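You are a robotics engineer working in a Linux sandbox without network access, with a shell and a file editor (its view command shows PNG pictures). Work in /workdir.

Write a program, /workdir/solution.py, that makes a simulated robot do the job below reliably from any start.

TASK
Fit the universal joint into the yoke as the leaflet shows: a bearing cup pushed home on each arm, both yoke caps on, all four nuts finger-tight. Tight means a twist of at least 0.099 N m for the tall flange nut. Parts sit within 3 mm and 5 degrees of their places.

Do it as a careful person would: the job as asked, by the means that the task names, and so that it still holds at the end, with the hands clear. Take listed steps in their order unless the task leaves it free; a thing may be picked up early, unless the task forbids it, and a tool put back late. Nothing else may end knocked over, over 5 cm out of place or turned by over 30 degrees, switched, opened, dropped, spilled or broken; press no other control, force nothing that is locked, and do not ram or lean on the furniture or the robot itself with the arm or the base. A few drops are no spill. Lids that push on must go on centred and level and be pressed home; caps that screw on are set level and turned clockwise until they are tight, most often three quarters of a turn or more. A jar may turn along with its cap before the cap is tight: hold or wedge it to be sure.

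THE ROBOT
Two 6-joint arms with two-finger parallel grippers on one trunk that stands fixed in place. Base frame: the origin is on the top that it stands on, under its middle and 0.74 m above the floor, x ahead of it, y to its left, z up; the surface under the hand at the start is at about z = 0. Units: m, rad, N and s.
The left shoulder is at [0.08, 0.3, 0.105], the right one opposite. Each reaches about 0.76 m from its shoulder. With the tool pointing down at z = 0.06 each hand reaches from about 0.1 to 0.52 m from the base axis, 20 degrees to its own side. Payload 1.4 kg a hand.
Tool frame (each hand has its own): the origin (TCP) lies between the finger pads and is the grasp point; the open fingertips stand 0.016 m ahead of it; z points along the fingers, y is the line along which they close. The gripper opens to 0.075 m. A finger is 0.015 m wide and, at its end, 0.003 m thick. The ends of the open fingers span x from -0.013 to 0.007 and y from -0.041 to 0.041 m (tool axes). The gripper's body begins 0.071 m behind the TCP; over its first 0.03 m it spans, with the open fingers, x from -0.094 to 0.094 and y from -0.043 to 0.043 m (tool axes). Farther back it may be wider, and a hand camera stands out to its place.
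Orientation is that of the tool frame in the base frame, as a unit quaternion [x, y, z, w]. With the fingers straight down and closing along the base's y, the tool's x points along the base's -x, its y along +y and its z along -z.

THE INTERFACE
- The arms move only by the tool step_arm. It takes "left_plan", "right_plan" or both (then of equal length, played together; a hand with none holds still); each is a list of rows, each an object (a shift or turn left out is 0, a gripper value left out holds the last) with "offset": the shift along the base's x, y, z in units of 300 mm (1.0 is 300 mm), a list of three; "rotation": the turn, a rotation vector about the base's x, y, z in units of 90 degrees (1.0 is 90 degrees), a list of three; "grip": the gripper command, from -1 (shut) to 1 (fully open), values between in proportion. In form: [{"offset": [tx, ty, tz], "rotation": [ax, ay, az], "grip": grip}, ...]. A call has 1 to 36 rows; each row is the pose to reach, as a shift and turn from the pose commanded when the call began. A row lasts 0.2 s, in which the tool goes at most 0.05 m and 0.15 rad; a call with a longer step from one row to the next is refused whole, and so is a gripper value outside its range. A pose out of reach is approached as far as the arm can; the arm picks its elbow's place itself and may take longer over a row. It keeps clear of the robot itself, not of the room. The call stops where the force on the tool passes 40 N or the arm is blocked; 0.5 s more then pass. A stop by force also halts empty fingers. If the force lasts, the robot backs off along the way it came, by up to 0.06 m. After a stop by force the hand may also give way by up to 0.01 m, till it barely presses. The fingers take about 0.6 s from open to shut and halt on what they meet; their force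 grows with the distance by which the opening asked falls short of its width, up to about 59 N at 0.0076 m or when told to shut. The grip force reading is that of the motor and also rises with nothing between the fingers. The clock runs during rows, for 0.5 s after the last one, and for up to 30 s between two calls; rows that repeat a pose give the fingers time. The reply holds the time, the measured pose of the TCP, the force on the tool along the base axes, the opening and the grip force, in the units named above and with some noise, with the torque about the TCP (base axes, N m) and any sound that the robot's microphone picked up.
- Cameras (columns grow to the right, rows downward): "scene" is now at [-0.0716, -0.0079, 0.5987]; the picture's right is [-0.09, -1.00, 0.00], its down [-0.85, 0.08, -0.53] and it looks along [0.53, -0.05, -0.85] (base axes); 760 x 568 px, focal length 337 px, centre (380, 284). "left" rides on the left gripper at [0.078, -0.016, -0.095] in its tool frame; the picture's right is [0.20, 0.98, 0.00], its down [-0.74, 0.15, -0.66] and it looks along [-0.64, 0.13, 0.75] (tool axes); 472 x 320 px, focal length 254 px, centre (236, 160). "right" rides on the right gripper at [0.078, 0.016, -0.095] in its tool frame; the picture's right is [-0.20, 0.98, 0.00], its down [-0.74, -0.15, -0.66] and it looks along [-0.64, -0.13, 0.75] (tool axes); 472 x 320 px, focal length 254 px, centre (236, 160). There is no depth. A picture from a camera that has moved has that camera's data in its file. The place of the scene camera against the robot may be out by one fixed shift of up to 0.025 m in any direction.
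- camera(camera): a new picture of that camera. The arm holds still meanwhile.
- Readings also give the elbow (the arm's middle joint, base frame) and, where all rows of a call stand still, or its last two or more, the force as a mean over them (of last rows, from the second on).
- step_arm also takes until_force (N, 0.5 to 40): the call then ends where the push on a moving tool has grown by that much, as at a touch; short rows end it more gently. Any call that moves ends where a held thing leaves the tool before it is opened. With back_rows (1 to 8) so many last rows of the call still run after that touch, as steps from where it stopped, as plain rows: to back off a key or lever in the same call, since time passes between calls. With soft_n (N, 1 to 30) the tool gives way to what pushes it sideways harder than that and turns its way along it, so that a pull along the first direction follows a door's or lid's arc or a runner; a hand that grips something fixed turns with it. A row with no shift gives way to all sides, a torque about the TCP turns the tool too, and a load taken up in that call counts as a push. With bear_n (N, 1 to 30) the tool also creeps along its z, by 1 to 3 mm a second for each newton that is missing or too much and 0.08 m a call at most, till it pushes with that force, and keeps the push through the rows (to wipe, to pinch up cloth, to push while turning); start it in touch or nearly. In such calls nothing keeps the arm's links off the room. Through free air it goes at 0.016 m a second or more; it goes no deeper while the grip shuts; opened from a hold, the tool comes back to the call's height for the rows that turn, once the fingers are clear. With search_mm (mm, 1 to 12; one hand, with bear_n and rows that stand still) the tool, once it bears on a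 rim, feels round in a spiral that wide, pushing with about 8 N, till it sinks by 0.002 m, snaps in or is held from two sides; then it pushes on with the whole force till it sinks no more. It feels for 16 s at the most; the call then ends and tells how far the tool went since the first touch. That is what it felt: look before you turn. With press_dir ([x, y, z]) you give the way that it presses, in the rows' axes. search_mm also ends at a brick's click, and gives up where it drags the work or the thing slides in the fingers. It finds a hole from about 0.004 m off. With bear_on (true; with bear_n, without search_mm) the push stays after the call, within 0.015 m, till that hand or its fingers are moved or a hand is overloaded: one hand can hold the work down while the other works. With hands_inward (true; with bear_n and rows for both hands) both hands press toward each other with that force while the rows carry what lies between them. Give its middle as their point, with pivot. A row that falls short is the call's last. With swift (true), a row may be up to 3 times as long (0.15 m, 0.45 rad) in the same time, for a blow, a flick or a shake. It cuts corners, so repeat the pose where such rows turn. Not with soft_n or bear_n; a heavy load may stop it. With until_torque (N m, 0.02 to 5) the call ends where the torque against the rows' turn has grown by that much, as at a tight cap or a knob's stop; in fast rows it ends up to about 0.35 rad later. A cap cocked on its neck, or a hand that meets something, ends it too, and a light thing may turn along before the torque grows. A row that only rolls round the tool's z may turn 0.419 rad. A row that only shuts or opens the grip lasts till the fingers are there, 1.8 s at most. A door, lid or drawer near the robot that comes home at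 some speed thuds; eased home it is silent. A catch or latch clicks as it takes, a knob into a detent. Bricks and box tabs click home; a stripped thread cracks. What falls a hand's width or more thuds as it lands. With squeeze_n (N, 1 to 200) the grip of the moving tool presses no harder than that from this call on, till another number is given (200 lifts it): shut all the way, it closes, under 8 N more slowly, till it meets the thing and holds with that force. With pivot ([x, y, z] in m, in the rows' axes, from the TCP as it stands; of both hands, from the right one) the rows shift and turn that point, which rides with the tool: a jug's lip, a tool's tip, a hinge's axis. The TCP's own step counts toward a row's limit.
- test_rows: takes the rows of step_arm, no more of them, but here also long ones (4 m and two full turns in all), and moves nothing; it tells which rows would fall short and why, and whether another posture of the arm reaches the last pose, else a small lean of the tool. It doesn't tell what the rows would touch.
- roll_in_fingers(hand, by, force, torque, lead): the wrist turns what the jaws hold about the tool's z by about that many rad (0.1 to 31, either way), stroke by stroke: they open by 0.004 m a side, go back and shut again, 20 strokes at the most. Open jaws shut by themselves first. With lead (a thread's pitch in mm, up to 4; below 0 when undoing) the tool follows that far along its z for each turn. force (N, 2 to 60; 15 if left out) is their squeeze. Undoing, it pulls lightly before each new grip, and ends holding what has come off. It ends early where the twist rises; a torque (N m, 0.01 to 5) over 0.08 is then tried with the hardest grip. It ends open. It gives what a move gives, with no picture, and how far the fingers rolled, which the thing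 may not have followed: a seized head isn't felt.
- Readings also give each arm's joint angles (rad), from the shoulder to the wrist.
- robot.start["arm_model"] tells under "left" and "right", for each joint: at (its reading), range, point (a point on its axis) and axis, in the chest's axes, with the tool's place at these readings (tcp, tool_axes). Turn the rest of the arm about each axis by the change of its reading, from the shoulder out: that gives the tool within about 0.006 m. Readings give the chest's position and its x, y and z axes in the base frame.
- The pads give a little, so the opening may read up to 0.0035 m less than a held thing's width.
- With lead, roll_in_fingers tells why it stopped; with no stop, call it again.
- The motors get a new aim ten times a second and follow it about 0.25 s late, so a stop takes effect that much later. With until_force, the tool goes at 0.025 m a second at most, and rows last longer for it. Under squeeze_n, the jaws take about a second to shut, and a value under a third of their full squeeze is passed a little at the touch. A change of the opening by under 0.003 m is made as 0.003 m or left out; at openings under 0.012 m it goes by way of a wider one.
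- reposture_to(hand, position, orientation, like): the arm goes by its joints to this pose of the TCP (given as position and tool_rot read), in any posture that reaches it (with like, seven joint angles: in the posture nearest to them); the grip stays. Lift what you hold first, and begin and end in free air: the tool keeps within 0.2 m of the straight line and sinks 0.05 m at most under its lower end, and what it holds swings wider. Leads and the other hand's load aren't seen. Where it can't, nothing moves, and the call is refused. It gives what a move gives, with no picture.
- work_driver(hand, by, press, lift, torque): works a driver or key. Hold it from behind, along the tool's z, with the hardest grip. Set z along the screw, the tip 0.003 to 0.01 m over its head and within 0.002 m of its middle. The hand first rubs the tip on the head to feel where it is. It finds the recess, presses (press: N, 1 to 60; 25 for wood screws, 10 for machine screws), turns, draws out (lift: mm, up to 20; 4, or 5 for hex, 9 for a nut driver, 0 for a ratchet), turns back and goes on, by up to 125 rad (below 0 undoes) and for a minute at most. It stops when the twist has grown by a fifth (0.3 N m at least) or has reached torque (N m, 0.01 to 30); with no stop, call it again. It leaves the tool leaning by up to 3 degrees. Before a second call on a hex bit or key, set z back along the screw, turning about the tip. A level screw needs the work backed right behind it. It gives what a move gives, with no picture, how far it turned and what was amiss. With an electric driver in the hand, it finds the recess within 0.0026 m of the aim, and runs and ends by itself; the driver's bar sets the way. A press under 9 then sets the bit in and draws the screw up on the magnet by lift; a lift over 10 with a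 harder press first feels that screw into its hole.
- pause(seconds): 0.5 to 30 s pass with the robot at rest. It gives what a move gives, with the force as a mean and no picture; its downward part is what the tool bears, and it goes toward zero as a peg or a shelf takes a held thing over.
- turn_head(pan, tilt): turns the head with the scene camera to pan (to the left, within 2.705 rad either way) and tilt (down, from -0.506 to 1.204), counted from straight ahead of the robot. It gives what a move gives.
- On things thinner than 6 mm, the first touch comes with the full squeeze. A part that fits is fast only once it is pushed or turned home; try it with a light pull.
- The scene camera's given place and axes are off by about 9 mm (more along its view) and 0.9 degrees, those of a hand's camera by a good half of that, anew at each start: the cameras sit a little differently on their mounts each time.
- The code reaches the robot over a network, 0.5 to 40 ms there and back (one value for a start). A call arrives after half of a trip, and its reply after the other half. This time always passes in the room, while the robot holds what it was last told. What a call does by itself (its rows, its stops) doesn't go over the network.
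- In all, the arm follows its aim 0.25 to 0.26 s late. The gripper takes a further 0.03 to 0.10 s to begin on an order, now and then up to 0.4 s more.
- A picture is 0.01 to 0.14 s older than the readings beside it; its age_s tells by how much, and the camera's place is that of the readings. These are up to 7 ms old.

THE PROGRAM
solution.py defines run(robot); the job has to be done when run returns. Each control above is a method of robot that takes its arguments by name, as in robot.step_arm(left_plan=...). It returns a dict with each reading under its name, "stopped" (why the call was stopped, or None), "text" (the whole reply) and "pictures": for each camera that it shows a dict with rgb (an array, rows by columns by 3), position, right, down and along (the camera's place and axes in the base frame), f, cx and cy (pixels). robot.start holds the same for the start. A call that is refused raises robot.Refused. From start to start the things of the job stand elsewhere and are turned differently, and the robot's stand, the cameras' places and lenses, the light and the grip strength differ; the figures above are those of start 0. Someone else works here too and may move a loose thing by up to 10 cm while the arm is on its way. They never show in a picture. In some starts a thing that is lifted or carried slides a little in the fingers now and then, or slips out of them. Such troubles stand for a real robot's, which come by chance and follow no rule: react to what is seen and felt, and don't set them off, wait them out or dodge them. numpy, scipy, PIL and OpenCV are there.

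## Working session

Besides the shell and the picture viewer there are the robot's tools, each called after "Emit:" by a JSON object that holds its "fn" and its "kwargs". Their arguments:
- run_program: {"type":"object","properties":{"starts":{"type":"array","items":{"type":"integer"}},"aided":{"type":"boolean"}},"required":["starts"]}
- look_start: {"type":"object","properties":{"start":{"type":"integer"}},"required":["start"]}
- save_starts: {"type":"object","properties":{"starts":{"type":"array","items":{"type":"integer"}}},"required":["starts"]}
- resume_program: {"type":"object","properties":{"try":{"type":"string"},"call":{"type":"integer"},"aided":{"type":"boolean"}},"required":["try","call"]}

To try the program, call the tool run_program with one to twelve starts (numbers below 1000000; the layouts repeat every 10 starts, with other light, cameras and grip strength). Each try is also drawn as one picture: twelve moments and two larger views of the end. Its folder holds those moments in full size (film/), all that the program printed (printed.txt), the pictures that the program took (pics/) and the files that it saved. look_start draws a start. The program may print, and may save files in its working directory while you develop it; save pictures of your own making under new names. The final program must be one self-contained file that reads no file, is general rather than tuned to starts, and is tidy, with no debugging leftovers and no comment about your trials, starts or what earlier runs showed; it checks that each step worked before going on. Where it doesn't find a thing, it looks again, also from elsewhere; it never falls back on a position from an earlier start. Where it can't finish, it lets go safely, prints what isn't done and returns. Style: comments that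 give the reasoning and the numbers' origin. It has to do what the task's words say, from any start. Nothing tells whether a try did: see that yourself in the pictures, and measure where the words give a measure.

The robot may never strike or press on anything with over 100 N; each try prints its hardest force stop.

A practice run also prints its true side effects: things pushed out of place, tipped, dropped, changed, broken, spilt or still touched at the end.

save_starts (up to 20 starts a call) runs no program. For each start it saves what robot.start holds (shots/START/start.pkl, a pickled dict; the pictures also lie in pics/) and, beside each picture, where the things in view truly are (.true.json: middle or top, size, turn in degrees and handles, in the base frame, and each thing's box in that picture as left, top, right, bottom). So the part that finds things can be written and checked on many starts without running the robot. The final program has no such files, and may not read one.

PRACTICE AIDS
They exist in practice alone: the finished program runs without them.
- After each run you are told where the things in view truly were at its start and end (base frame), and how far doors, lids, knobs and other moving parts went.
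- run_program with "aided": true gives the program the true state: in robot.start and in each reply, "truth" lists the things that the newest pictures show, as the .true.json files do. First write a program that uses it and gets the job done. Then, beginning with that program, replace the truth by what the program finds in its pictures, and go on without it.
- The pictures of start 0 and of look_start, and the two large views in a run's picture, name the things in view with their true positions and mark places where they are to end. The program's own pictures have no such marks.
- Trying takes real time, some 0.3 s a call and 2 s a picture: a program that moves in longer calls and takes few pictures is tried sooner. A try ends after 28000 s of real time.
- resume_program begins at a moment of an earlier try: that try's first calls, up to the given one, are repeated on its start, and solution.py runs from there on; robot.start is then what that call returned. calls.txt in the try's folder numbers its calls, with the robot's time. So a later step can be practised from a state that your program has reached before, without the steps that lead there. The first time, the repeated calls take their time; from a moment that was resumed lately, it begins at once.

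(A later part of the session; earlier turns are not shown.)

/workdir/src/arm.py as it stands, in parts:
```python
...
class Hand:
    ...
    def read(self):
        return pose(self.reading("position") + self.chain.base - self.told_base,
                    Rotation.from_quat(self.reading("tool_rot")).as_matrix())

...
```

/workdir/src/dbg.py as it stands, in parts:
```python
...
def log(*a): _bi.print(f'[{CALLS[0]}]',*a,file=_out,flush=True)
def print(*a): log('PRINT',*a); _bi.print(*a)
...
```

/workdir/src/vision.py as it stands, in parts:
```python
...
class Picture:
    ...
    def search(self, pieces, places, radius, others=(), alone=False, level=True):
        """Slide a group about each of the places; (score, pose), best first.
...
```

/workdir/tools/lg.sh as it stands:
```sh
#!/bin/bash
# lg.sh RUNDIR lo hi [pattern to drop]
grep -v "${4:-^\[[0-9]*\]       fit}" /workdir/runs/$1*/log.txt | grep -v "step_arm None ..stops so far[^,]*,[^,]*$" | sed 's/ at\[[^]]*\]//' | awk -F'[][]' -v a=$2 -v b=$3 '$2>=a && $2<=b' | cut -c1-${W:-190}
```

```bash
cd /workdir && sed -n 1,60p src/parts.py; W=200 tools/lg.sh 039_start20 226 420 | grep -v "glide ->" | cut -c1-190 | sed -n '1,22p'; echo ...;  W=200 tools/lg.sh 039_start20 330 410 | grep -v "glide ->" | cut -c1-190 | head -80
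```

```text
# The measures below (mm) are those of the kit and of the gripper, taken from close pictures.
# The yoke's frame: origin on the bench under its middle, x from saddle to saddle, z up.
AXIS_HEIGHT = 66        # top of the saddles, and the height of the seated spider's arms
STUD_X, STUD_Y, STUD_TOP = 33, 23, 97
PLATE_TOP, BOARD_TOP = 10, 8
ARM_END = 38.5          # half the spider's span
CUP_HALF, CUP_RADIUS, CUP_SEAL = 8.5, 13.5, 3.2
CAP_HEIGHT, NUT_HEIGHT = 19, 13


def yoke_shape():
    s, top = Shape(), AXIS_HEIGHT
    s.block((-70, 70), (-52, 52), (0, PLATE_TOP))
    s.rod((0, 0, PLATE_TOP), (0, 0, 32), 24)
    s.block((-40.5, 40.5), (-32.5, 32.5), (32, 42))
    s.rod((0, 0, top - 15.7), (0, 0, top - 12.5), 22.6, sides=24)
    s.ring((0, 0, top - 12.5), EZ, 22.6, 48)
    s.ring((0, 0, top - 15.7), EZ, 22.6, 48)
    s.paint("yellow", np.vstack([circle((0, 0, top - 12.5), EZ, r, 12) for r in (8, 18)]))
    s.paint("blue", np.vstack([grid((-64, -48, 48, 64), (-20, 0, 20), [PLATE_TOP]),
                               grid((-36, -12, 12, 36), (-45, 45), [PLATE_TOP])]))
    for a in (1, -1):
        s.line((-69.7, a * 51.8, 8.6), (69.7, a * 51.8, 8.6), 24)
        s.line((a * 69.7, -51.8, 8.6), (a * 69.7, 51.8, 8.6), 18)
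        s.line((-40, a * 32.7, 34), (40, a * 32.7, 34), 14, 0.4)
        s.line((a * 40.7, -32, 34), (a * 40.7, 32, 34), 12, 0.4)
        s.block((a * 25, a * 41), (-32.8, 32.8), (42, top - 14))
        for x in (25, 41):
            s.ring((a * x, 0, top), EX, 14, 14, arc=(10, 170))
        for b in (1, -1):
            foot, head = (a * STUD_X, b * STUD_Y, top), (a * STUD_X, b * STUD_Y, STUD_TOP - 1)
            s.rod(foot, head, 4)
            s.flanks(foot, head, 4, 10)
            s.ring(foot, EZ, 4, 10)
            s.ring(head + EZ, EZ, 3, 10)
            s.paint("bright", np.linspace(foot, head, 5)[1:])
            pin = np.array([a * 14.55, b * 14.55, top - 12.5])
            s.rod(pin, pin + 9 * EZ, 2.6, sides=8)
            s.flanks(pin, pin + 5 * EZ, 2.6, 2, 0.5)
            s.rod((a * 56, b * 38, PLATE_TOP), (a * 56, b * 38, 15), 7.5, sides=8)
            s.ring((a * 56, b * 38, 11), EZ, 8.3, 14, 0.5)
            s.paint("bright", [(a * 56, b * 38, 15)])
            s.block((a * 25, a * 41), (b * 14, b * 32.8), (42, top))
            s.solid([(a * x, b * y, top - z) for x in (25, 41) for y, z in ((3, 14), (14, 14), (14, 4))])
            s.paint("brown", grid((a * 27, a * 39), (b * 16.5, b * 30), [top]))
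            for x in (25, 41):
                s.line((a * x, b * 14, top), (a * x, b * 32.8, top), 6)
                s.line((a * x, b * 32.8, 42), (a * x, b * 32.8, top), 7)
            for y in (14, 32.8):
                s.line((a * 25, b * y, top), (a * 41, b * y, top), 5)
    return s


def spider_shape():
    s = Shape()
    s.rod(-9.5 * EZ, 9.5 * EZ, 17, sides=16)
    for face in (EZ, -EZ):
        s.rod(9.5 * face, 12 * face, 17, 14.5, sides=16)
[226]    press ->  (0.0s) 0.0N miss[4.4 -1.7 -3.7 -0.3 -1.8 0.4] w=25.7 g=46.5 F=[2.6, -1.5, -2.0] M=[0.02, -0.09, 0.01]
[227]    watch ->  (0.3s) held[0.8 -0.1 -0.4 0.1 -0.9 -0.1] off seat[-12.9 -2.1 -0.4] truth [1 -1 3] y46.0 t88
[228]    press ->  (0.0s) 2.0N miss[2.0 0.5 -2.1 -0.4 -0.6 -0.0] w=25.7 g=46.2 F=[-0.5, -1.5, -2.2] M=[-0.07, -0.14, 0.01]
[229]    watch ->  (0.3s) held[0.8 -0.1 -0.4 0.1 -0.9 -0.1] off seat[-13.2 -1.6 1.3] truth [2 -1 3] y45.0 t89
[230]    press ->  (0.0s) 4.0N miss[2.0 0.8 0.9 0.0 -0.7 -0.3] w=25.7 g=46.4 F=[-0.5, -3.3, -1.3] M=[-0.02, -0.17, -0.07]
[231]    watch ->  (0.6s) held[0.0 -0.0 0.0 -0.1 0.0 0.1] off seat[-11.8 -1.0 -1.9] truth [2 -2 11] y45.0 t89
[232]    press ->  (0.0s) 4.0N miss[0.7 0.2 0.3 0.2 -0.3 -0.1] w=25.7 g=46.4 F=[1.0, -4.1, -1.8] M=[-0.06, -0.13, 0.01]
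[233]    watch ->  (0.6s) held[0.6 -0.1 -0.3 0.0 1.3 -0.0] off seat[-10.9 -0.4 4.6] truth [3 -2 9] y46.0 t86
[233] < work_in 0.0109
[234]    press ->  (0.0s) 0.5N miss[2.3 0.2 -0.7 -0.0 -0.5 0.2] w=25.7 g=46.4 F=[-2.9, 0.0, -0.3] M=[-0.05, -0.05, 0.0]
[235]    open_to 0.0327 ->  (0.0s) w=32.7 g=0.1 F=[2.3, -0.2, -0.3] M=[-0.05, -0.03, 0.08]
[236] > finish t=421.2 real=510
[236] > check t=421.2 real=510
[236] > visit [255.2 -147.9 78.3] cup[265.7 -155.1 70.1 0.7 -1.1 135.8] truth [79 -62 -61] y109.0 t0 [714.6 -699.5 0.0] t=421.2 real=510
[237]    open_to 0.0750 ->  (0.0s) w=74.6 g=0.1 F=[-0.2, 0.9, 0.3] M=[-0.01, -0.01, -0.04]
[238]    travel ->  (0.1s) right miss[-0.9 -1.0 0.7 0.1 0.6 -0.4] q=[9 -0 109 74 -25 32] w=74.6 g=0.2 F=[1.4, -1.0, -0.3] M=[0.03, 0.03, 0.0]
[239]       through 0.67 score -0.01 along 0.05
[239]    measure ->  (0.1s) truth [88 -69 -57] y109.0 t0
[239] > visit [255.2 -147.9 78.3] cup[265.7 -155.1 70.1 0.7 -1.1 135.8] truth [79 -62 -61] y109.0 t0 [714.6 -699.5 0.0] t=424.8 real=513
[240]    travel ->  (0.1s) right miss[0.8 -0.4 -0.8 -0.1 -0.1 0.9] q=[13 -13 117 75 -15 92] w=74.6 g=0.0 F=[0.5, -0.7, -0.2] M=[0.01, -0.04, 0.04]
[241]       through 0.72 score 0.02 along 0.07
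[241]    measure ->  (0.1s) truth [89 -69 -57] y109.0 t0
...
[330]    watch ->  (0.6s) held[0.3 0.0 -0.4 -0.1 0.1 0.1] off seat[-25.3 -0.3 2.3] truth [1 1 3] y-134.0 t90
[332]    watch ->  (0.6s) held[-1.3 0.1 1.8 -0.0 -0.5 0.0] off seat[-20.9 0.1 0.3] truth [1 1 6] y-135.0 t89
[334]    watch ->  (0.6s) held[-0.6 0.0 0.8 -0.1 -0.4 0.1] off seat[-21.1 0.7 1.6] truth [1 1 5] y-135.0 t89
[336]    watch ->  (0.5s) held[0.2 -0.1 -0.2 -0.0 -0.0 0.0] off seat[-20.7 0.5 1.6] truth [1 1 3] y-135.0 t90
[338]    watch ->  (0.6s) held[-1.3 0.0 1.8 -0.1 -0.4 0.1] off seat[-18.5 -1.8 -2.5] truth [1 1 6] y-135.0 t90
[338] > work_in Choice(1.2 right w=None short=0.009000000000000001  place[0.0 0.0 0.0 0.0 0.0 0.0]) [0.0 0.0 0.7] t=593.7 real=699
[339]    press ->  (0.0s) 0.0N miss[0.1 0.2 0.0 0.5 -0.1 -0.3] w=25.7 g=46.5 F=[-1.0, 5.0, -0.8] M=[-0.01, 0.04, -0.04]
[340]    watch ->  (0.3s) held[-0.6 -0.1 0.7 -0.1 -0.0 0.2] off seat[-14.0 0.8 1.8] truth [1 1 5] y-135.0 t90
[341]    press ->  (0.0s) 0.0N miss[-1.5 3.0 -2.4 1.4 -0.1 -0.7] w=25.7 g=46.0 F=[-2.4, 2.2, -0.3] M=[0.01, -0.03, -0.03]
[342]    watch ->  (0.3s) held[-0.1 -0.1 0.1 -0.1 0.0 0.1] off seat[-12.7 1.2 -0.7] truth [1 0 4] y-135.0 t88
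[343]    press ->  (0.0s) 2.0N miss[0.0 1.2 -0.7 0.8 -0.1 -0.2] w=25.7 g=46.2 F=[-2.2, 6.5, 0.2] M=[-0.02, 0.1, -0.02]
[344]    watch ->  (0.3s) held[-0.1 0.1 0.2 -0.1 -0.0 0.1] off seat[-12.7 1.0 -0.4] truth [1 0 4] y-135.0 t89
[345]    press ->  (0.0s) 4.0N miss[0.2 1.0 -0.2 0.7 -0.1 -0.4] w=25.7 g=46.4 F=[-2.6, 1.4, 0.4] M=[0.14, 0.12, -0.1]
[346]    watch ->  (0.6s) held[-1.5 -0.1 2.0 -0.1 -0.3 0.1] off seat[-12.6 0.9 -1.9] truth [1 0 7] y-135.0 t89
[346] < work_in 0.0126
[347] > line_up Choice(1.2 right w=None short=0.009000000000000001  place[0.0 0.0 0.0 0.0 0.0 0.0]) [0.0 0.0 2.3] [-1.7 0.0 21.5 169.3 0.1 61.2] t=616.5 real=720
[348]    watch ->  (0.6s) held[-0.7 0.1 1.1 -0.0 -0.4 0.1] off seat[-23.5 1.4 3.0] truth [1 1 5] y-135.0 t90
[350]    watch ->  (0.6s) held[0.1 -0.0 0.0 -0.1 0.0 0.1] off seat[-24.7 0.8 3.5] truth [1 1 3] y-135.0 t89
[352]    watch ->  (0.6s) held[0.6 -0.1 -0.7 0.0 0.1 -0.0] off seat[-22.6 -1.9 3.8] truth [1 1 3] y-135.0 t90
[354]    watch ->  (0.6s) held[-1.2 0.1 1.7 -0.0 -0.4 0.0] off seat[-20.7 -0.6 -1.8] truth [1 1 5] y-135.0 t89
[356]    watch ->  (0.5s) held[-0.6 0.0 0.9 -0.1 -0.2 0.1] off seat[-20.4 0.6 1.1] truth [1 1 5] y-135.0 t89
[358]    watch ->  (0.6s) held[-0.3 0.0 0.5 -0.1 -0.0 0.1] off seat[-19.5 -0.4 3.8] truth [1 1 4] y-135.0 t89
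[358] > work_in Choice(1.2 right w=None short=0.009000000000000001  place[0.0 0.0 0.0 0.0 0.0 0.0]) [0.0 0.0 2.3] t=625.4 real=732
[359]    press ->  (0.0s) 0.0N miss[-0.1 1.2 1.5 -0.1 0.1 -0.1] w=25.7 g=46.5 F=[0.0, -3.1, -0.4] M=[0.02, 0.03, -0.04]
[360]    watch ->  (0.6s) held[0.1 0.0 0.0 0.0 -0.1 -0.0] off seat[-14.5 0.6 4.7] truth [1 1 4] y-135.0 t89
[361]    press ->  (0.0s) 0.0N miss[-1.7 3.5 -1.4 0.8 0.3 -0.3] w=25.7 g=46.5 F=[-0.3, 3.4, 1.0] M=[-0.03, 0.05, -0.05]
[362]    watch ->  (0.3s) held[-0.2 0.0 0.2 -0.1 -0.1 0.2] off seat[-12.7 1.4 0.4] truth [1 1 4] y-135.0 t88
[363]    press ->  (0.0s) 2.0N miss[0.0 1.5 0.5 0.3 0.1 -0.2] w=25.7 g=46.7 F=[-0.6, 1.2, -0.3] M=[0.13, 0.04, 0.01]
[364]    watch ->  (0.3s) held[-0.3 -0.0 0.3 -0.1 -0.1 0.2] off seat[-12.7 1.3 2.3] truth [1 1 4] y-135.0 t89
[365]    press ->  (0.0s) 4.0N miss[1.0 1.6 0.8 -0.1 0.1 0.2] w=25.7 g=46.3 F=[-3.7, 9.3, 0.9] M=[0.03, 0.1, -0.04]
[366]    watch ->  (0.3s) held[-0.3 0.0 0.5 -0.2 -0.0 0.2] off seat[-12.7 1.4 2.7] truth [1 1 4] y-135.0 t89
[366] < work_in 0.0127
[367] > line_up Choice(1.2 right w=None short=0.009000000000000001  place[0.0 0.0 0.0 0.0 0.0 0.0]) [-0.0 -0.0 -0.9] [-1.7 0.0 21.5 169.3 0.1 61.2] t=648.1 real=753
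[368]    watch ->  (0.6s) held[0.2 0.1 0.1 -0.0 -0.0 0.0] off seat[-23.7 1.9 5.3] truth [1 1 3] y-134.0 t89
[370]    watch ->  (0.5s) held[-1.2 -0.0 1.9 -0.0 -0.5 0.1] off seat[-25.1 0.6 -1.5] truth [1 1 6] y-135.0 t89
[372]    watch ->  (0.5s) held[-0.5 0.1 1.0 -0.1 -0.4 0.1] off seat[-22.6 -2.3 -2.2] truth [1 1 5] y-135.0 t89
[374]    watch ->  (0.6s) held[0.1 -0.1 0.0 -0.0 0.1 0.0] off seat[-20.6 -0.7 -0.2] truth [1 1 4] y-135.0 t89
[376]    watch ->  (0.6s) held[-1.6 0.1 2.4 -0.1 -0.5 0.1] off seat[-19.9 0.1 -3.3] truth [1 1 7] y-135.0 t89
[376] > put t=655.1 real=763
[377]    watch ->  (0.6s) held[-0.8 0.1 1.3 -0.1 -0.3 0.1] off seat[-20.0 0.1 -1.9] truth [1 1 6] y-135.0 t89
[377]    put -> Choice(1.2 right w=None short=0.009000000000000001  place[0.0 0.0 0.0 0.0 0.0 0.0]) (0.0s) 
[377] > insert Choice(1.2 right w=None short=0.009000000000000001  place[0.0 0.0 0.0 0.0 0.0 0.0]) t=655.1 real=765
[378]    travel ->  (0.1s) right miss[-0.1 -0.5 -0.4 0.4 0.3 -0.0] q=[87 24 102 83 28 -41] w=25.7 g=46.2 F=[0.4, -1.6, 0.8] M=[0.02, 0.03, 0.01]
[378] > line_up Choice(1.2 right w=None short=0.009000000000000001  place[0.0 0.0 0.0 0.0 0.0 0.0]) [0.0 0.0 0.7] [-2.6 0.1 23.0 169.1 0.1 61.7] t=657.5 real=766
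[379]    watch ->  (0.6s) held[0.1 -0.1 0.2 -0.0 0.1 0.0] off seat[-28.6 -2.2 -3.4] truth [1 2 4] y-134.0 t90
[381]    watch ->  (0.6s) held[0.3 0.0 -0.1 -0.0 0.1 0.1] off seat[-25.9 1.1 -0.1] truth [1 1 4] y-134.0 t89
[383]    watch ->  (0.6s) held[0.5 -0.0 -0.5 -0.0 0.2 0.0] off seat[-22.0 0.2 2.6] truth [1 1 3] y-135.0 t89
[385]    watch ->  (0.6s) held[0.3 0.0 -0.2 -0.1 0.2 0.1] off seat[-20.3 0.0 1.3] truth [1 1 3] y-135.0 t89
[385] > work_in Choice(1.2 right w=None short=0.009000000000000001  place[0.0 0.0 0.0 0.0 0.0 0.0]) [0.0 0.0 0.7] t=662.8 real=774
[386]    press ->  (0.0s) 0.0N miss[0.2 0.5 -0.3 0.4 0.3 0.0] w=25.7 g=46.0 F=[-0.6, 0.2, -0.3] M=[0.03, 0.0, 0.01]
[387]    watch ->  (0.5s) held[0.4 0.1 -0.3 0.0 -0.0 -0.0] off seat[-13.2 0.7 0.7] truth [1 1 3] y-135.0 t88
[388]    press ->  (0.0s) 0.0N miss[-1.4 1.3 -3.1 1.0 0.8 -0.5] w=25.7 g=45.0 F=[-1.0, 4.9, -0.9] M=[-0.04, 0.07, -0.05]
[389]    watch ->  (0.6s) held[0.0 -0.0 -0.0 -0.1 -0.0 0.1] off seat[-10.0 -0.1 -3.4] truth [1 1 4] y-135.0 t87
[389] < work_in 0.0100
[390]    press ->  (0.0s) 0.5N miss[0.5 -0.0 -0.6 0.1 0.1 -0.2] w=25.7 g=46.1 F=[-1.1, -2.8, -0.1] M=[0.06, -0.08, 0.06]
[391]    open_to 0.0327 ->  (0.0s) w=32.7 g=0.1 F=[-0.2, 0.6, 0.2] M=[-0.03, -0.01, -0.01]
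[392] > finish t=678.2 real=787
[392] > check t=678.2 real=787
[392] > visit [210.7 -103.9 78.3] cup[203.9 -97.0 62.2 0.8 1.3 -45.3] truth [-3 12 -39] y-153.0 t90 [-714.6 699.5 0.0] t=678.2 real=787
[393]    open_to 0.0750 ->  (0.0s) w=74.9 g=0.0 F=[-0.3, -0.1, 0.9] M=[-0.01, -0.03, 0.01]
[394]    travel ->  (0.1s) right miss[-0.3 -0.2 -0.4 -0.3 -0.2 0.2] q=[85 -3 112 71 25 -38] w=74.9 g=0.0 F=[0.5, 2.8, 1.3] M=[-0.01, -0.04, 0.02]
[395]       through 0.85 score 0.04 along 0.13
[395]    measure ->  (0.1s) truth [-9 19 -43] y-153.0 t90
[395] > visit [210.7 -103.9 78.3] cup[203.9 -97.0 62.2 0.8 1.3 -45.3] truth [-3 12 -39] y-153.0 t90 [-714.6 699.5 0.0] t=681.8 real=790
[396]    travel ->  (0.1s) right miss[-1.2 -0.0 -0.1 -0.0 -0.2 -0.6] q=[81 -16 119 74 15 -99] w=74.9 g=0.1 F=[-0.8, 2.6, -0.5] M=[-0.01, -0.04, -0.07]
[397]       through 0.74 score 0.07 along 0.21
[397]    measure ->  (0.1s) truth [-9 19 -43] y-153.0 t90
[397] > visit [210.7 -103.9 78.3] cup[203.9 -97.0 62.2 0.8 1.3 -45.3] truth [-3 12 -39] y-153.0 t90 [-714.6 699.5 0.0] t=685.1 real=793
[398]    travel ->  (0.1s) right miss[-1.0 -0.6 -0.9 0.3 0.1 0.5] q=[78 -12 107 76 23 18] w=74.9 g=0.1 F=[-1.3, -2.7, -2.0] M=[0.03, -0.01, 0.02]
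[399]       through 0.68 score -0.01 along 0.23
[399]    measure ->  (0.1s) truth [-9 19 -43] y-153.0 t90
[399] > visit [210.7 -103.9 78.3] cup[203.9 -97.0 62.2 0.8 1.3 -45.3] truth [-3 12 -39] y-153.0 t90 [-714.6 699.5 0.0] t=692.6 real=797
[400]    travel ->  (0.1s) right miss[1.5 -1.0 0.1 -0.5 -0.1 0.2] q=[42 -9 109 80 0 102] w=74.9 g=0.0 F=[-3.2, -0.1, -2.8] M=[-0.03, 0.0, 0.0]
[401]       through 0.69 score -0.05 along 0.36
[401]    measure ->  (0.1s) truth [-9 19 -43] y-153.0 t90
[401] PRINT Working on the cup of the second saddle: the cup of the second saddle is not in its place.
[401] > pick t=698.2 real=802
[401] > visit [411.7 -236.6 8.0] t=698.2 real=802
[402]    travel ->  (0.1s) right miss[-1.6 0.3 0.9 -0.1 0.1 -0.4] q=[3 19 95 67 0 83] w=74.9 g=0.0 F=[-4.1, -0.1, -1.5] M=[-0.04, 0.01, -0.03]
[403] > take_in  [411.7 -236.6 8.0] 1.0000 t=704.2 real=805
```

```bash
cd /workdir && cat tools/t51.py; cat > tools/t70.py <<'EOF'
# per insertion: truth offset of the held part while tied, and the outcome of each work_in
import re,glob,sys,numpy as np
for d in sorted(sum((glob.glob(f'/workdir/runs/{int(n):03d}_start*') for n in sys.argv[2:]),[])):
    try: L=open(d+'/log.txt').read().split('\n')
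    except: continue
    goal=None; offs=[]; outs=[]; grasp=''
    def flush():
        global offs,outs
        if goal and sys.argv[1] in goal and outs:
            o=np.array(offs) if offs else np.zeros((1,3))
            print(d[-11:],goal[-22:].ljust(22),grasp,'truth',np.median(o,0),'sd z %.1f'%o[:,2].std(),' '.join(outs))
        offs,outs=[],[]
    for l in L:
        if '> achieve' in l: flush(); goal=l.split('achieve ')[1].split(' t=')[0]
        if '> pick' in l: flush()
        m=re.search(r'> line_up Choice\(\S+ (\w)\w+ .*?short=(\S+) .*\] (\[.*?\]) t=',l)
        if m: grasp=m.group(1)+' s%.0f '%(float(m.group(2))*1e3)+m.group(3)
        m=re.search(r'watch.*off seat\[(.*?)\] truth \[(.*?)\]',l)
        if m and 'UNTIED' not in l:
            s=np.array(m.group(1).split(),float); t=np.array(m.group(2).split(),float)
            if np.abs(s).max()<40 and np.abs(t).max()<15: offs.append(t)
        m=re.search(r'< work_in (\S+)',l)
        if m: outs.append('%.1f'%(float(m.group(1))*1e3))
        if 'PRINT' in l and outs: outs.append('!'+l.split(': ')[-1][-22:])
    flush()
EOF
python3 tools/t70.py cup 33 34 35 36 37 38 39
```

```text
# in-hand estimate: random walk against anchored
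exec(open('/workdir/tools/lib.py').read())
import re
LAY={0:(0.225,-0.12),1:(0.225,-0.12),2:(0.274,-0.095),3:(0.227,-0.193),4:(0.275,-0.045),6:(0.225,-0.195),9:(0.275,-0.145)}
def fit(p,f,start,expected,sp,others):
    axes=p.tool[:3,:3]; ray=unit((start-p.camera)[:3,3]); 
    firm=belief([1.5,0.3,1.5],[0.7,1.5,0.7],axes)
    if sp: firm[:3,:3]+=np.outer(ray,ray)/(sp*MM)**2
    return p.fit(single(f.held.kind.shape),start,expected,firm,others)
for run in sys.argv[1:]:
    d=rundir(run); lay=LAY[int(run[-1])]; log=open(d+'/log.txt').read()
    picks=[int(m) for m in re.findall(r'\[(\d+)\] > (?:pick|finish)',log)]+[9999]
    puts=[int(m) for m in re.findall(r'\[(\d+)\] > put t',log)]
    ns=[int(m) for m in re.findall(r'\[(\d+)\]    watch',log)]; done=-1
    for c in puts:
        if c<done: continue
        done=min(k for k in picks if k>c); f=ck(d,c); b=f.bench; sh=np.r_[b.yoke[:2,3]-lay,0]
        if f.held is None: continue
        V=['walk','anchor','anch1','anch.5']; est={v:f.held.place for v in V}; anc={v:f.held.place for v in V}; errs=[]; e0=[]
        for n in [n for n in ns if c<n<=done]:
            p=handpic(d,n); others=b.assembly(); row=[]
            for v in V:
                start=p.tool@in_pads(f.taken,est[v]); exp=start if v=='walk' else p.tool@in_pads(f.taken,anc[v])
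                m=fit(p,f,start,exp,{'anch1':1,'anch.5':0.5}.get(v),others)
                if m.share>0.3: est[v]=inverse(p.tool)@m.place
                if apart(anc[v],est[v],0.025)>0.003: anc[v]=est[v]
            tr=[t for t in p.meta['truth'] or [] if t['name'].endswith(f.held.kind.name)]
            if not tr or size((p.tool-b.yoke)[:2,3])>0.1: continue
            t=min(tr,key=lambda t:size(t['centre']+sh-(p.tool@est['walk'])[:3,3]))
            ray=unit((p.tool@est['walk']-p.camera)[:3,3])
            errs.append([((t['centre']+sh-(p.tool@x)[:3,3])@ray)*1e3 for x in [f.held.place]+[est[v] for v in V]])
        if errs: e=np.array(errs); print(run,c,f.goal.name[4:],len(e),'mean grip/'+'/'.join(V),e.mean(0).round(1),'rms',np.sqrt((e**2).mean(0)).round(1),flush=True)
033_start14 up of the first saddle l s9 [8.7 0.0 10.9 179.4 -0.1 -14.8] truth [0. 1. 1.] sd z 0.3 6.7
033_start14 p of the second saddle r s9 [8.1 0.1 10.7 -179.4 -0.1 14.9] truth [ 0. -1.  0.] sd z 0.5 6.7
033_start14  of the first free arm r s3 [1.8 -0.1 11.2 -180.0 0.4 -0.9] truth [0. 0. 1.] sd z 0.4 3.7
033_start14 of the second free arm r s0 [-0.6 0.0 13.0 0.0 -169.4 -0.0] truth [0. 0. 0.] sd z 0.0 -0.1
033_start19 up of the first saddle r s9 [-1.5 -0.0 16.5 0.2 -129.7 -0.1] truth [0. 0. 0.] sd z 0.3 8.4
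033_start19 p of the second saddle r s9 [9.8 0.1 9.4 -177.5 -0.1 30.1] truth [0. 0. 0.] sd z 0.0 12.0 10.4
033_start19  of the first free arm r s6 [8.2 0.0 10.3 177.5 -0.2 -30.0] truth [-1.  0.  0.] sd z 0.5 4.6
033_start19 of the second free arm r s0 [-0.5 0.1 13.8 0.1 -159.6 -0.0] truth [1. 0. 0.] sd z 0.0 0.5
035_start10 up of the first saddle r s9 [8.5 -0.0 16.8 -177.0 0.6 -32.2] truth [ 0. -2. -2.] sd z 0.9 15.0 7.1
035_start10 p of the second saddle r s9 [8.4 0.0 13.0 -180.0 0.1 -0.1] truth [2. 0. 0.] sd z 0.5 7.3
035_start10  of the first free arm r s0 [1.1 -0.0 13.2 179.3 0.1 16.1] truth [ 1. -1.  0.] sd z 0.5 2.3
035_start10 of the second free arm r s0 [-0.8 0.0 13.4 0.2 -169.5 -0.0] truth [2. 1. 0.] sd z 0.5 1.0
035_start12 up of the first saddle r s9 [-9.3 -0.1 15.4 0.2 -150.2 -0.1] truth [0. 0. 0.] sd z 0.0 8.6
035_start12 p of the second saddle r s9 [7.7 -0.0 12.1 179.3 -0.2 -15.7] truth [ 1. -1.  0.] sd z 0.5 8.4
035_start12  of the first free arm r s3 [1.9 0.0 11.8 -180.0 0.0 -0.4] truth [ 1.  -1.   0.5] sd z 0.5 3.4
035_start12 of the second free arm r s0 [-8.6 -0.0 13.3 0.1 -179.6 -0.0] truth [1.5 1.  0. ] sd z 0.5 1.2
035_start13 up of the first saddle r s9 [0.9 0.0 15.2 -170.1 0.3 -58.7] truth [ 0.  2. -2.] sd z 1.2 16.3 16.3 16.4 16.3 16.4 !saddle does not go in. 16.6 15.8 16.1 16.2 16.4 !saddle does not go in. !there is no clear way. !there is no clear way.
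035_start13 up of the first saddle r s9 [8.6 0.1 11.2 -179.3 -0.4 15.8] truth [-1.  3.  1.] sd z 0.3 7.9
035_start13 p of the second saddle r s9 [7.1 0.0 13.0 180.0 0.2 0.1] truth [-0.5  2.   0. ] sd z 0.5 9.9
035_start13  of the first free arm r s0 [1.8 -0.1 12.9 179.3 0.0 15.7] truth [-1.  2.  1.] sd z 0.5 2.8
035_start13 of the second free arm r s6 [-1.3 -0.1 13.3 -0.1 -179.7 0.0] truth [-1.  3.  0.] sd z 0.4 0.8
035_start16 up of the first saddle r s9 [-0.8 -0.0 16.6 -0.0 -140.0 0.0] truth [-1.  1.  0.] sd z 0.5 4.9
035_start16 p of the second saddle r s9 [7.2 0.1 12.3 -179.3 -0.3 16.1] truth [ 0. -1.  1.] sd z 0.3 8.5
035_start16  of the first free arm r s0 [1.7 -0.1 12.0 -179.3 0.2 -16.2] truth [0. 0. 1.] sd z 0.4 1.9
035_start16 of the second free arm r s0 [-1.0 -0.1 14.4 0.0 -169.4 -0.0] truth [1. 0. 0.] sd z 0.3 1.2
039_start20 up of the first saddle r s9 [-0.8 -0.0 20.4 -168.0 0.3 -64.6] truth [ 1. -1.  3.] sd z 1.1 12.9 13.5 13.2 13.6 12.6 !saddle does not go in. 12.8 13.4 12.5 10.9 !e is not in its place.
039_start20 up of the first saddle r s9 [8.9 -0.1 15.9 -176.6 0.3 -34.5] truth [ 1. -1.  0.] sd z 1.5 9.0
039_start20 p of the second saddle r s9 [-2.6 0.1 23.0 169.1 0.1 61.7] truth [1. 1. 4.] sd z 1.1 12.6 12.7 10.0 !e is not in its place.
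039_start20 p of the second saddle r s9 [9.4 -0.1 14.4 177.1 0.0 32.1] truth [2. 0. 0.] sd z 0.4 8.1
039_start20  of the first free arm l s0 [1.5 0.2 14.6 -100.1 -28.5 -36.9] truth [2. 0. 3.] sd z 1.0 0.2
039_start20 of the second free arm r s6 [-1.1 0.0 13.8 -0.1 -169.7 0.0] truth [ 2.  1. -1.] sd z 0.5 4.1
039_start21 up of the first saddle r s9 [9.5 0.0 16.0 -177.1 0.5 -31.6] truth [ 1. -1. -2.] sd z 0.6 16.1 7.2
039_start21 p of the second saddle r s9 [7.9 -0.0 12.6 165.0 0.4 0.2] truth [ 1.5 -1.   1. ] sd z 0.3 7.5
039_start21  of the first free arm l s0 [1.8 0.1 11.9 -179.2 0.5 -16.9] truth [ 1. -1.  1.] sd z 0.3 0.8
039_start21 of the second free arm r s0 [-0.7 -0.1 13.6 0.1 -169.2 -0.0] truth [ 2.   0.5 -1. ] sd z 0.5 0.7
039_start23 up of the first saddle r s9 [8.9 0.0 14.9 176.9 0.2 33.0] truth [ 1.  4. -1.] sd z 0.5 7.8
039_start23 p of the second saddle r s9 [7.5 -0.0 11.0 180.0 0.9 0.7] truth [2.  3.  1.5] sd z 0.7 9.1
039_start23  of the first free arm r s0 [9.3 -0.1 15.2 -177.2 0.2 -31.7] truth [ 2.  4. -2.] sd z 0.6 -0.7
039_start23 of the second free arm r s6 [-0.2 -0.1 12.0 -0.2 -179.9 0.0] truth [2. 4. 0.] sd z 0.5 4.2
039_start25 up of the first saddle r s9 [3.6 -0.1 18.4 137.9 -17.4 63.8] truth [1. 0. 0.] sd z 0.6 8.4
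039_start25 p of the second saddle r s9 [7.5 -0.2 11.2 179.3 -0.1 -15.2] truth [-1. -1.  1.] sd z 0.3 6.9
039_start25  of the first free arm r s3 [1.2 0.0 12.9 -180.0 -0.2 0.4] truth [-1.  1.  1.] sd z 0.5 1.7
039_start25 of the second free arm r s0 [-0.5 -0.0 13.6 -0.1 -169.1 0.0] truth [ 1. -1.  0.] sd z 0.5 1.0
```

```bash
cd /workdir && cat src/vision.py
```

```text
# ---------------------------------------------------------------- pictures

# Tints as (log red/blue, log green/the other two), counted from the bench's green: that takes
# out each camera's colour cast, and being ratios they do not change in a shadow.
TINTS = {"green": (0, 0), "wood": (0.52, -0.13), "yellow": (1.53, 0.32), "blue": (-0.45, -0.13),
         "brown": (0.45, -0.23), "red": (1.45, -0.55), "grey": (0.12, -0.18)}
BALL = unit(np.delete(grid(*[(-1, 0, 1)] * 3), 13, axis=0))     # 26 points of a unit ball


class Match:
    """A shape's pose in a picture, the share of its edges that were found, and how firm the pose is."""

    def __init__(self, place, share, count, firmness):
        self.place, self.share, self.count, self.firmness = place, share, count, firmness


class Picture:
    def __init__(self, shot, bench_tint=None):
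        self.smooth = cv2.GaussianBlur(shot["rgb"].astype(np.float32), (0, 0), 0.6)
        self.f, self.centre = shot["f"], np.array([shot["cx"], shot["cy"]]) - 0.5
        self.extent = np.array(self.smooth.shape[1::-1])
        u, _, v = np.linalg.svd(np.array([shot["right"], shot["down"], shot["along"]]).T)
        self.told = pose(shot["position"], u @ v)
        self.camera = self.told
        self.in_front = []      # (shape, pose in the camera's frame) of the camera's own fingers
        logs = np.log(self.smooth + 4)
        tint = np.dstack([logs[..., 0] - logs[..., 2], logs[..., 1] - (logs[..., 0] + logs[..., 2]) / 2])
        self.light = self.smooth.mean(2)
        bench = (tint[..., 1] > 0.13) & (np.abs(tint[..., 0] + 0.05) < 0.3) & (self.light > 40)
        if bench.mean() > 0.1:
            bench_tint = (np.median(tint[bench], axis=0), float(np.median(self.light[bench])))
        self.bench_tint = bench_tint or (np.array([-0.05, 0.19]), 90.0)
        self.tint = (tint - self.bench_tint[0]).astype(np.float32)
        self.light /= self.bench_tint[1]
        self._maps = {}

    def seen_from(self, camera):
        """The same picture, with nothing known to be in front, as if taken from another pose."""
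        other = copy.copy(self)
        other.camera, other.in_front = camera, []
        return other

    def project(self, points):
        q = carry(inverse(self.camera), points)
        return q[..., :2] / np.maximum(q[..., 2:], 0.005) * self.f + self.centre

    def rays(self, pixels):
        flat = (np.asarray(pixels, float) - self.centre) / self.f
        return np.concatenate([flat, np.ones_like(flat[..., :1])], -1) @ self.camera[:3, :3].T

    def on_level(self, pixels, height):
        """Where the rays through these pixels meet a level plane."""
        rays = self.rays(pixels)
        return self.camera[:3, 3] + rays * (height - self.camera[2, 3]) / np.minimum(rays[..., 2:], -0.02)

    def inside(self, pixels, border=3):
        return ((pixels > border) & (pixels < self.extent - 1 - border)).all(-1)

    def visible(self, points, others=()):
        """Which points are in the picture and behind neither the fingers nor the other things."""
        seen = self.inside(self.project(points)) & (carry(inverse(self.camera), points)[:, 2] > 0.02)
        for shape, place in self.fingers() + list(others):
            back, index = inverse(place), np.flatnonzero(seen)
            seen[index] = ~shape.hides(carry(back, self.camera[:3, 3]), carry(back, points[index]), 0.6 * MM)
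        return seen

    def cover(self, solids=(), berth=0.0, balls=()):
        """Which pixels are covered by these (shape, pose), grown by the berth, or by these (centre, radius)."""
        mask, back = np.zeros(self.light.shape, np.uint8), inverse(self.camera)
        hulls = [carry(place, corners)[:, None] + berth * BALL for shape, place in solids for corners, _ in shape.pieces]
        for hull in hulls + [centre + radius * BALL for centre, radius in balls]:
            hull = hull.reshape(-1, 3)
            if carry(back, hull)[:, 2].max() > 0.02:
                cv2.fillConvexPoly(mask, cv2.convexHull(self.project(hull).round().astype(np.int32)), 1)
        return mask > 0

    def fingers(self):
        return [(shape, self.camera @ T) for shape, T in self.in_front]

    def trace(self, shape, place, others=()):
        """The visible edge points of a shape: weights, places, pixels and normals in the picture."""
        eye = carry(inverse(place), self.camera[:3, 3])
        local = shape.outline(eye)
        index = np.flatnonzero(~shape.hides(eye, local, -0.3 * MM))
        index = index[self.visible(carry(place, local[index]), others)]
        points = carry(place, local[index])
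        pixels = self.project(points)
        along = self.project(points + 1e-4 * shape.tangents[index] @ place[:3, :3].T) - pixels
        # Edges that fall on one line of the picture are to count once. Points lie about 2.5 mm apart.
        flat = (pixels * size(eye) / self.f / (2 * MM)).astype(np.float32)
        crowd = np.exp(-(flat[:, :1] - flat[:, 0]) ** 2 - (flat[:, 1:] - flat[:, 1]) ** 2).sum(1)
        return shape.weights[index] / np.maximum(crowd / 1.5, 1), points, pixels, unit(along[:, ::-1] * [1, -1])

    def nearest_edges(self, pixels, normals, reach):
        """For each point: how far along its normal a colour step lies (pixels), and how clear it is."""
        steps = np.arange(-reach - 1, reach + 1.01, 0.5)
        line = pixels[:, None] + steps[:, None] * normals[:, None]
        side = normals[:, None, ::-1] * [1, -1]
        colours = sum(cv2.remap(self.smooth, (line + k * side).astype(np.float32), None, cv2.INTER_CUBIC,
                                borderMode=cv2.BORDER_REPLICATE) for k in (-1, 0, 1)) / 3
        slope = np.linalg.norm(colours[:, 2:] - colours[:, :-2], axis=2)
        middle, steps = slope[:, 1:-1], steps[2:-2]
        clear = middle / (middle + 6 + 0.08 * colours[:, 2:-2].mean(2))
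        peak = (middle > slope[:, :-2]) & (middle >= slope[:, 2:])
        merit = peak * clear * np.exp(-0.5 * (steps / (0.6 * reach)) ** 2)
        rows, k = np.arange(len(pixels)), merit.argmax(1)
        a, b, c = slope[rows, k], slope[rows, k + 1], slope[rows, k + 2]
        found = merit[rows, k] > 0
        return found * (steps[k] + 0.25 * (a - c) / np.minimum(a - 2 * b + c, -1e-6)), found * clear[rows, k]

    def fit(self, pieces, start, expected, firmness, others=(), reaches=(4, 3, 2, 2)):
        """Move a rigid group of (shape, pose in the group) till its edges lie on the picture's.

        Beside the edges, the expected pose pulls with the given firmness.
        """
        place, seen, share, count = start, np.zeros((6, 6)), 0.0, 0
        for reach in reaches:
            placed = [(shape, place @ T) for shape, T in pieces]
            traces = [self.trace(*one, placed[:k] + placed[k + 1:] + list(others)) for k, one in enumerate(placed)]
            weights, points, pixels, normals = (np.concatenate(column) for column in zip(*traces))
            if len(points) < 12:
                return Match(start, 0.0, 0, np.zeros((6, 6)))
            offsets, clear = self.nearest_edges(pixels, normals, reach)
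            q = carry(inverse(self.camera), points)
            push = (np.c_[normals, -(normals * q[:, :2]).sum(1) / q[:, 2]] * self.f / q[:, 2:]) @ self.camera[:3, :3].T
            slopes = np.c_[push, np.cross(points - place[:3, 3], push)]
            step, pull = np.zeros(6), firmness @ gap(place, expected)
            for _ in range(5):
                left = offsets - slopes @ step
                trust = weights * clear ** 2 / (1 + (left / (0.2 * reach)) ** 2) / (0.25 * reach) ** 2
                seen = slopes.T @ (slopes * trust[:, None])
                step = np.linalg.solve(seen + firmness, slopes.T @ (trust * offsets) + pull)
            place, count = nudged(place, step), len(points)
            share = float(np.average((np.abs(left) < 0.8) & (clear > 0.2), weights=weights))
        return Match(place, share, count, seen)

    def shows_through(self, shape, place, others):
        """The share of the edges behind a part that show all the same: about 0.8 if it isn't there."""
        back, shown = inverse(place), [0.5] * 4
        for k, other in enumerate(others):
            _, points, pixels, normals = self.trace(*other, others[:k] + others[k + 1:])
            behind = shape.hides(carry(back, self.camera[:3, 3]), carry(back, points), -MM)
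            if behind.any():
                offsets, clear = self.nearest_edges(pixels[behind], normals[behind], 2)
                shown += list((np.abs(offsets) < 1) & (clear > 0.2))
        return float(np.mean(shown))

    def like(self, name, slack=1.0):
        """From 1 to 0: how near each pixel's tint is to a named one."""
        a, b = TINTS[name]
        spread = slack * (0.09 + 0.25 * abs(a)), slack * (0.055 + 0.2 * abs(b))
        return np.exp(-0.5 * (((self.tint[..., 0] - a) / spread[0]) ** 2 + ((self.tint[..., 1] - b) / spread[1]) ** 2))

    def map(self, name):
        """From 1 to below 0: how well each pixel suits a colour, or an edge in one of 8 directions."""
        if name not in self._maps:
            if name in range(8):
                gx, gy = (cv2.Sobel(self.smooth, cv2.CV_32F, *d) / 8 for d in ((1, 0), (0, 1)))
                xx, xy, yy = (gx * gx).sum(2), (gx * gy).sum(2), (gy * gy).sum(2)
                slope, angle = np.sqrt(xx + yy), 0.5 * np.arctan2(2 * xy, xx - yy)
                clear = slope / (slope + 6 + 0.08 * self.smooth.mean(2))
                for k in range(8):      # 0.27 is the mean of the eighth power of a cosine
                    aligned = clear * (np.cos(angle - k * math.pi / 8) ** 8 - 0.27)
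                    self._maps[k] = cv2.GaussianBlur(aligned.astype(np.float32), (0, 0), 0.8)
                return self._maps[name]
            if name == "ground":
                value = np.max([self.like(n) for n in ("green", "wood", "blue")], 0) * np.clip(self.light / 0.3, 0, 1)
            elif name == "dark":
                value = np.clip((0.65 - self.light) / 0.25, 0, 1) * self.like("grey", 2.2)
            elif name == "dull":
                value = np.maximum(np.clip((1.2 - self.light) / 0.35, 0, 1) * self.like("grey", 1.5), self.map("dark") + 0.5)
            elif name == "bright":
                value = np.clip((self.light - 0.7) / 0.5, 0, 1) * self.like("grey", 1.6) * (1 - self.like("green"))
            else:
                value = self.like(name)
            self._maps[name] = (value - 0.5).astype(np.float32)
        return self._maps[name]

    def template(self, pieces, place, others=(), alone=False):
        """What the picture should show of a group: (map, pixel, weight), the weights adding up to 1 or 2.

        Alone: bench, board or plate should show all round it.
        """
        placed = [(shape, place @ T) for shape, T in pieces]
        edges, colours, rim = [], [], []
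        for k, (shape, T) in enumerate(placed):
            rest = placed[:k] + placed[k + 1:] + list(others)
            weights, points, pixels, normals = self.trace(shape, T, rest)
            directions = np.round(np.arctan2(normals[:, 1], normals[:, 0]) / (math.pi / 8)).astype(int) % 8
            edges += zip(directions.tolist(), pixels, weights)
            eye = carry(inverse(T), self.camera[:3, 3])
            spots = carry(T, shape.spots)
            seen = ~shape.hides(eye, shape.spots + 0.3 * MM * unit(eye - shape.spots), -0.2 * MM) & self.visible(spots, rest)
            colours += [(name, pixel, 1.0) for name, pixel, ok in zip(shape.spot_colours, self.project(spots), seen) if ok]
            if alone and len(points):
                beside = np.vstack([pixels[::3] + way * 3 * normals[::3] for way in (1, -1)])
                far = self.camera[:3, 3] + unit(self.rays(beside)) * (size(eye) + 0.05)
                free = ~shape.hides(eye, carry(inverse(T), far), 2 * size(eye) / self.f) & self.visible(far, rest)
                rim += [("ground", pixel, 1.0) for pixel in beside[free]]
        if len(edges) < 12:
            return []
        return [(name, pixel, share * weight / sum(entry[2] for entry in group))
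                for group, share in ((edges, 1.0), (colours, 0.35), (rim, 0.3)) for name, pixel, weight in group]

    def slide(self, template, radius):
        """The best score of a template within so many pixels of where it is, and the shift to there."""
        span = 2 * radius + 1
        scores, padded = np.zeros((span, span), np.float32), {}
        for name, pixel, weight in template:
            if name not in padded:
                padded[name] = np.pad(self.map(name), radius)
            x, y = int(pixel[0] + 0.5), int(pixel[1] + 0.5)
            scores += np.float32(weight) * padded[name][y:y + span, x:x + span]
        y, x = np.unravel_index(scores.argmax(), scores.shape)
        return float(scores[y, x]), np.array([x - radius, y - radius])

    def search(self, pieces, places, radius, others=(), alone=False, level=True):
        """Slide a group about each of the places; (score, pose), best first.

        Level: it keeps its height, else its distance from the camera.
        """
        results = []
        for place in places:
            template = self.template(pieces, place, others, alone)
            if template:
                score, shift = self.slide(template, radius)
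                middle = np.mean([pixel for _, pixel, _ in template], axis=0)
                if level:
                    moved = np.diff(self.on_level([middle, middle + shift], place[2, 3]), axis=0)[0]
                else:
                    moved = np.diff(self.rays([middle, middle + shift]), axis=0)[0] * carry(inverse(self.camera), place[:3, 3])[2]
                results.append((score, pose(moved) @ place))
        return sorted(results, key=lambda result: -result[0])


def single(shape):
    return [(shape, np.eye(4))]
```

```bash
cd /workdir && cat > tools/t71.py <<'EOF'
import re,glob,numpy as np
for d in sorted(glob.glob('/workdir/runs/03[3-9]_start*')):
    try: L=open(d+'/log.txt').read().split('\n')
    except: continue
    F=[];tag=''
    for l in L:
        m=re.search(r'\] > (\w+)',l)
        if m: tag=m.group(1)
        m=re.search(r'\[(\d+)\]\s+(glide|travel) .*F=\[(.*?)\]',l)
        if m and (tag in('confirm','pick') or m.group(2)=='travel'): F.append([int(m.group(1))]+eval('['+m.group(3)+']'))
    if not F: continue
    F=np.array(F); n=np.linalg.norm(F[:,1:],axis=1); k=np.argsort(-n)[:4]
    print(d[-11:],len(F),'p50 %.1f p95 %.1f'%tuple(np.percentile(n,[50,95])),'z max %.1f'%np.percentile(F[:,3],97),[F[i].tolist() for i in k])
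EOF
python3 tools/t71.py; cat tools/t65.py tools/t68.py
```

```text
033_start14 202 p50 3.0 p95 6.1 z max 2.6 [[106.0, -4.1, 6.3, -2.5], [1518.0, -4.4, 5.7, -2.4], [925.0, -6.8, 2.0, -2.5], [1514.0, -6.9, 1.2, -2.6]]
033_start19 182 p50 2.6 p95 5.8 z max 2.3 [[397.0, 4.6, 7.6, 0.6], [1375.0, 6.2, -5.5, 2.9], [1541.0, -5.4, 4.9, -4.4], [1288.0, 6.0, -0.2, 2.3]]
034_start14 23 p50 2.4 p95 5.2 z max 2.1 [[737.0, -5.6, -0.1, -0.9], [761.0, 3.1, -4.0, 1.1], [582.0, -4.7, 0.3, -1.8], [739.0, -2.5, -4.0, -1.4]]
035_start10 192 p50 3.0 p95 5.6 z max 2.1 [[992.0, -7.4, 2.2, -2.2], [737.0, -5.1, -5.2, -1.5], [19.0, -3.0, 6.3, -1.9], [30.0, 0.1, 0.3, -6.5]]
035_start12 215 p50 2.5 p95 5.4 z max 2.2 [[58.0, 8.4, 0.4, 2.4], [1035.0, 4.8, -4.5, -0.8], [29.0, -0.4, -0.4, -6.4], [1029.0, -4.1, 4.5, -1.6]]
035_start13 139 p50 2.6 p95 5.3 z max 2.3 [[683.0, -5.7, 4.4, -3.3], [375.0, -4.4, 3.5, -2.0], [540.0, -5.0, 2.7, -1.6], [391.0, -4.9, 2.0, -1.2]]
035_start16 141 p50 2.6 p95 5.4 z max 2.5 [[30.0, -2.0, 8.5, -7.1], [11.0, 6.9, -5.4, 2.0], [9.0, -2.7, 6.1, -4.3], [15.0, -2.6, 5.6, -3.8]]
/036_start4 10 p50 3.5 p95 5.4 z max 2.9 [[24.0, -5.3, 0.7, -1.6], [20.0, -2.6, -2.0, -4.1], [12.0, -0.4, -4.5, -2.0], [6.0, 3.8, 0.1, -0.1]]
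039_start20 202 p50 3.0 p95 6.4 z max 2.3 [[700.0, -1.6, -9.3, -2.3], [702.0, 1.6, 8.1, 0.6], [737.0, -2.6, 6.6, -3.8], [1216.0, -5.6, 4.3, -2.7]]
039_start21 226 p50 2.8 p95 6.7 z max 2.6 [[930.0, 7.8, -1.7, 36.0], [928.0, 4.2, 1.9, 30.2], [926.0, -0.7, 7.4, 23.9], [924.0, 0.8, 0.5, 16.0]]
039_start23 142 p50 2.5 p95 6.0 z max 2.1 [[229.0, -7.3, 1.0, -1.5], [245.0, -6.8, 1.5, -2.7], [241.0, -6.9, 1.0, -1.1], [117.0, -6.5, 2.2, -1.2]]
039_start25 162 p50 2.7 p95 6.6 z max 2.2 [[397.0, 6.2, 5.5, 0.9], [59.0, -4.3, 6.7, -1.1], [407.0, -5.7, -3.9, -2.9], [401.0, -5.1, -4.8, -1.0]]
exec(open('/workdir/tools/lib.py').read())
for r in sys.argv[1:]:
    d=rundir(r); n=sorted(glob.glob(d+'/ck_*'))[-1][-8:-4]; f=ck(d,int(n))
    for h in f.hands:
        h.play=np.zeros(6); q=h.from_motors(h.home); print(r,h.side,fmt(q/DEG,0),p6(h.chain.tool(q)),fmt(parts(f.room,h,q,0.075)[0],0))
exec(open('/workdir/tools/lib.py').read())
S=pickle.load(open('v/nutset.pkl','rb')); rng=np.random.default_rng(0)
pick={k:[o for o in S if o[3]==k] for k in 'LSN'}; pick['S']=pick['S'][::7]; pick['N']=pick['N'][::int(sys.argv[2]) if sys.argv[2:] else 5]
KINDS=(NUTS,); cache={}
for k in sys.argv[1]:
    res=[]
    for r,n,c,_,P,yaw,tilt in pick[k]:
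        if (r,c) not in cache: cache={(r,c):ck(rundir(r),c)}
        f=cache[r,c]; p=handpic(rundir(r),n); got=[]
        loc=f.bench.locate
        def l2(*a,**kw):
            x=loc(*a,**kw)
            if x[1]: got.append(x)
            return x
        f.bench.locate=l2; a=(P*[1,1,0]+0.008*EZ+rng.normal(size=3)*[0.003,0.003,0])
        th=f.bench.identify(p,a,-9) if 'kinds' not in Bench.identify.__code__.co_varnames else f.bench.identify(p,a,KINDS,-9); f.bench.locate=loc
        if th is None: res.append((0,'none')); continue
        merit=max(g[0] for g in got if size((g[1].place-th.place)[:2,3])<0.004); z=th.place[:3,2]
        off=size((th.place[:3,3]-P)[:2])*1e3
        if k=='L': res.append((merit,f'{r}:{n} {merit:.2f} off{off:.0f} z{z[2]:.1f} dy{wrap(heading(z)-yaw*DEG)/DEG:.0f}'))
        elif k=='S': res.append((merit,'' if z[2]>0.9 and off<8 else f'{r}:{n} {merit:.2f} off{off:.0f} z{z[2]:.1f}'))
        else: res.append((merit,f'{r}:{n} {merit:.2f}' if merit>0.7 else ''))
    print(k,len(res),np.percentile([x[0] for x in res],[0,10,25,50,75,90,100]).round(2)); print('; '.join(x[1] for x in res if x[1]))
```

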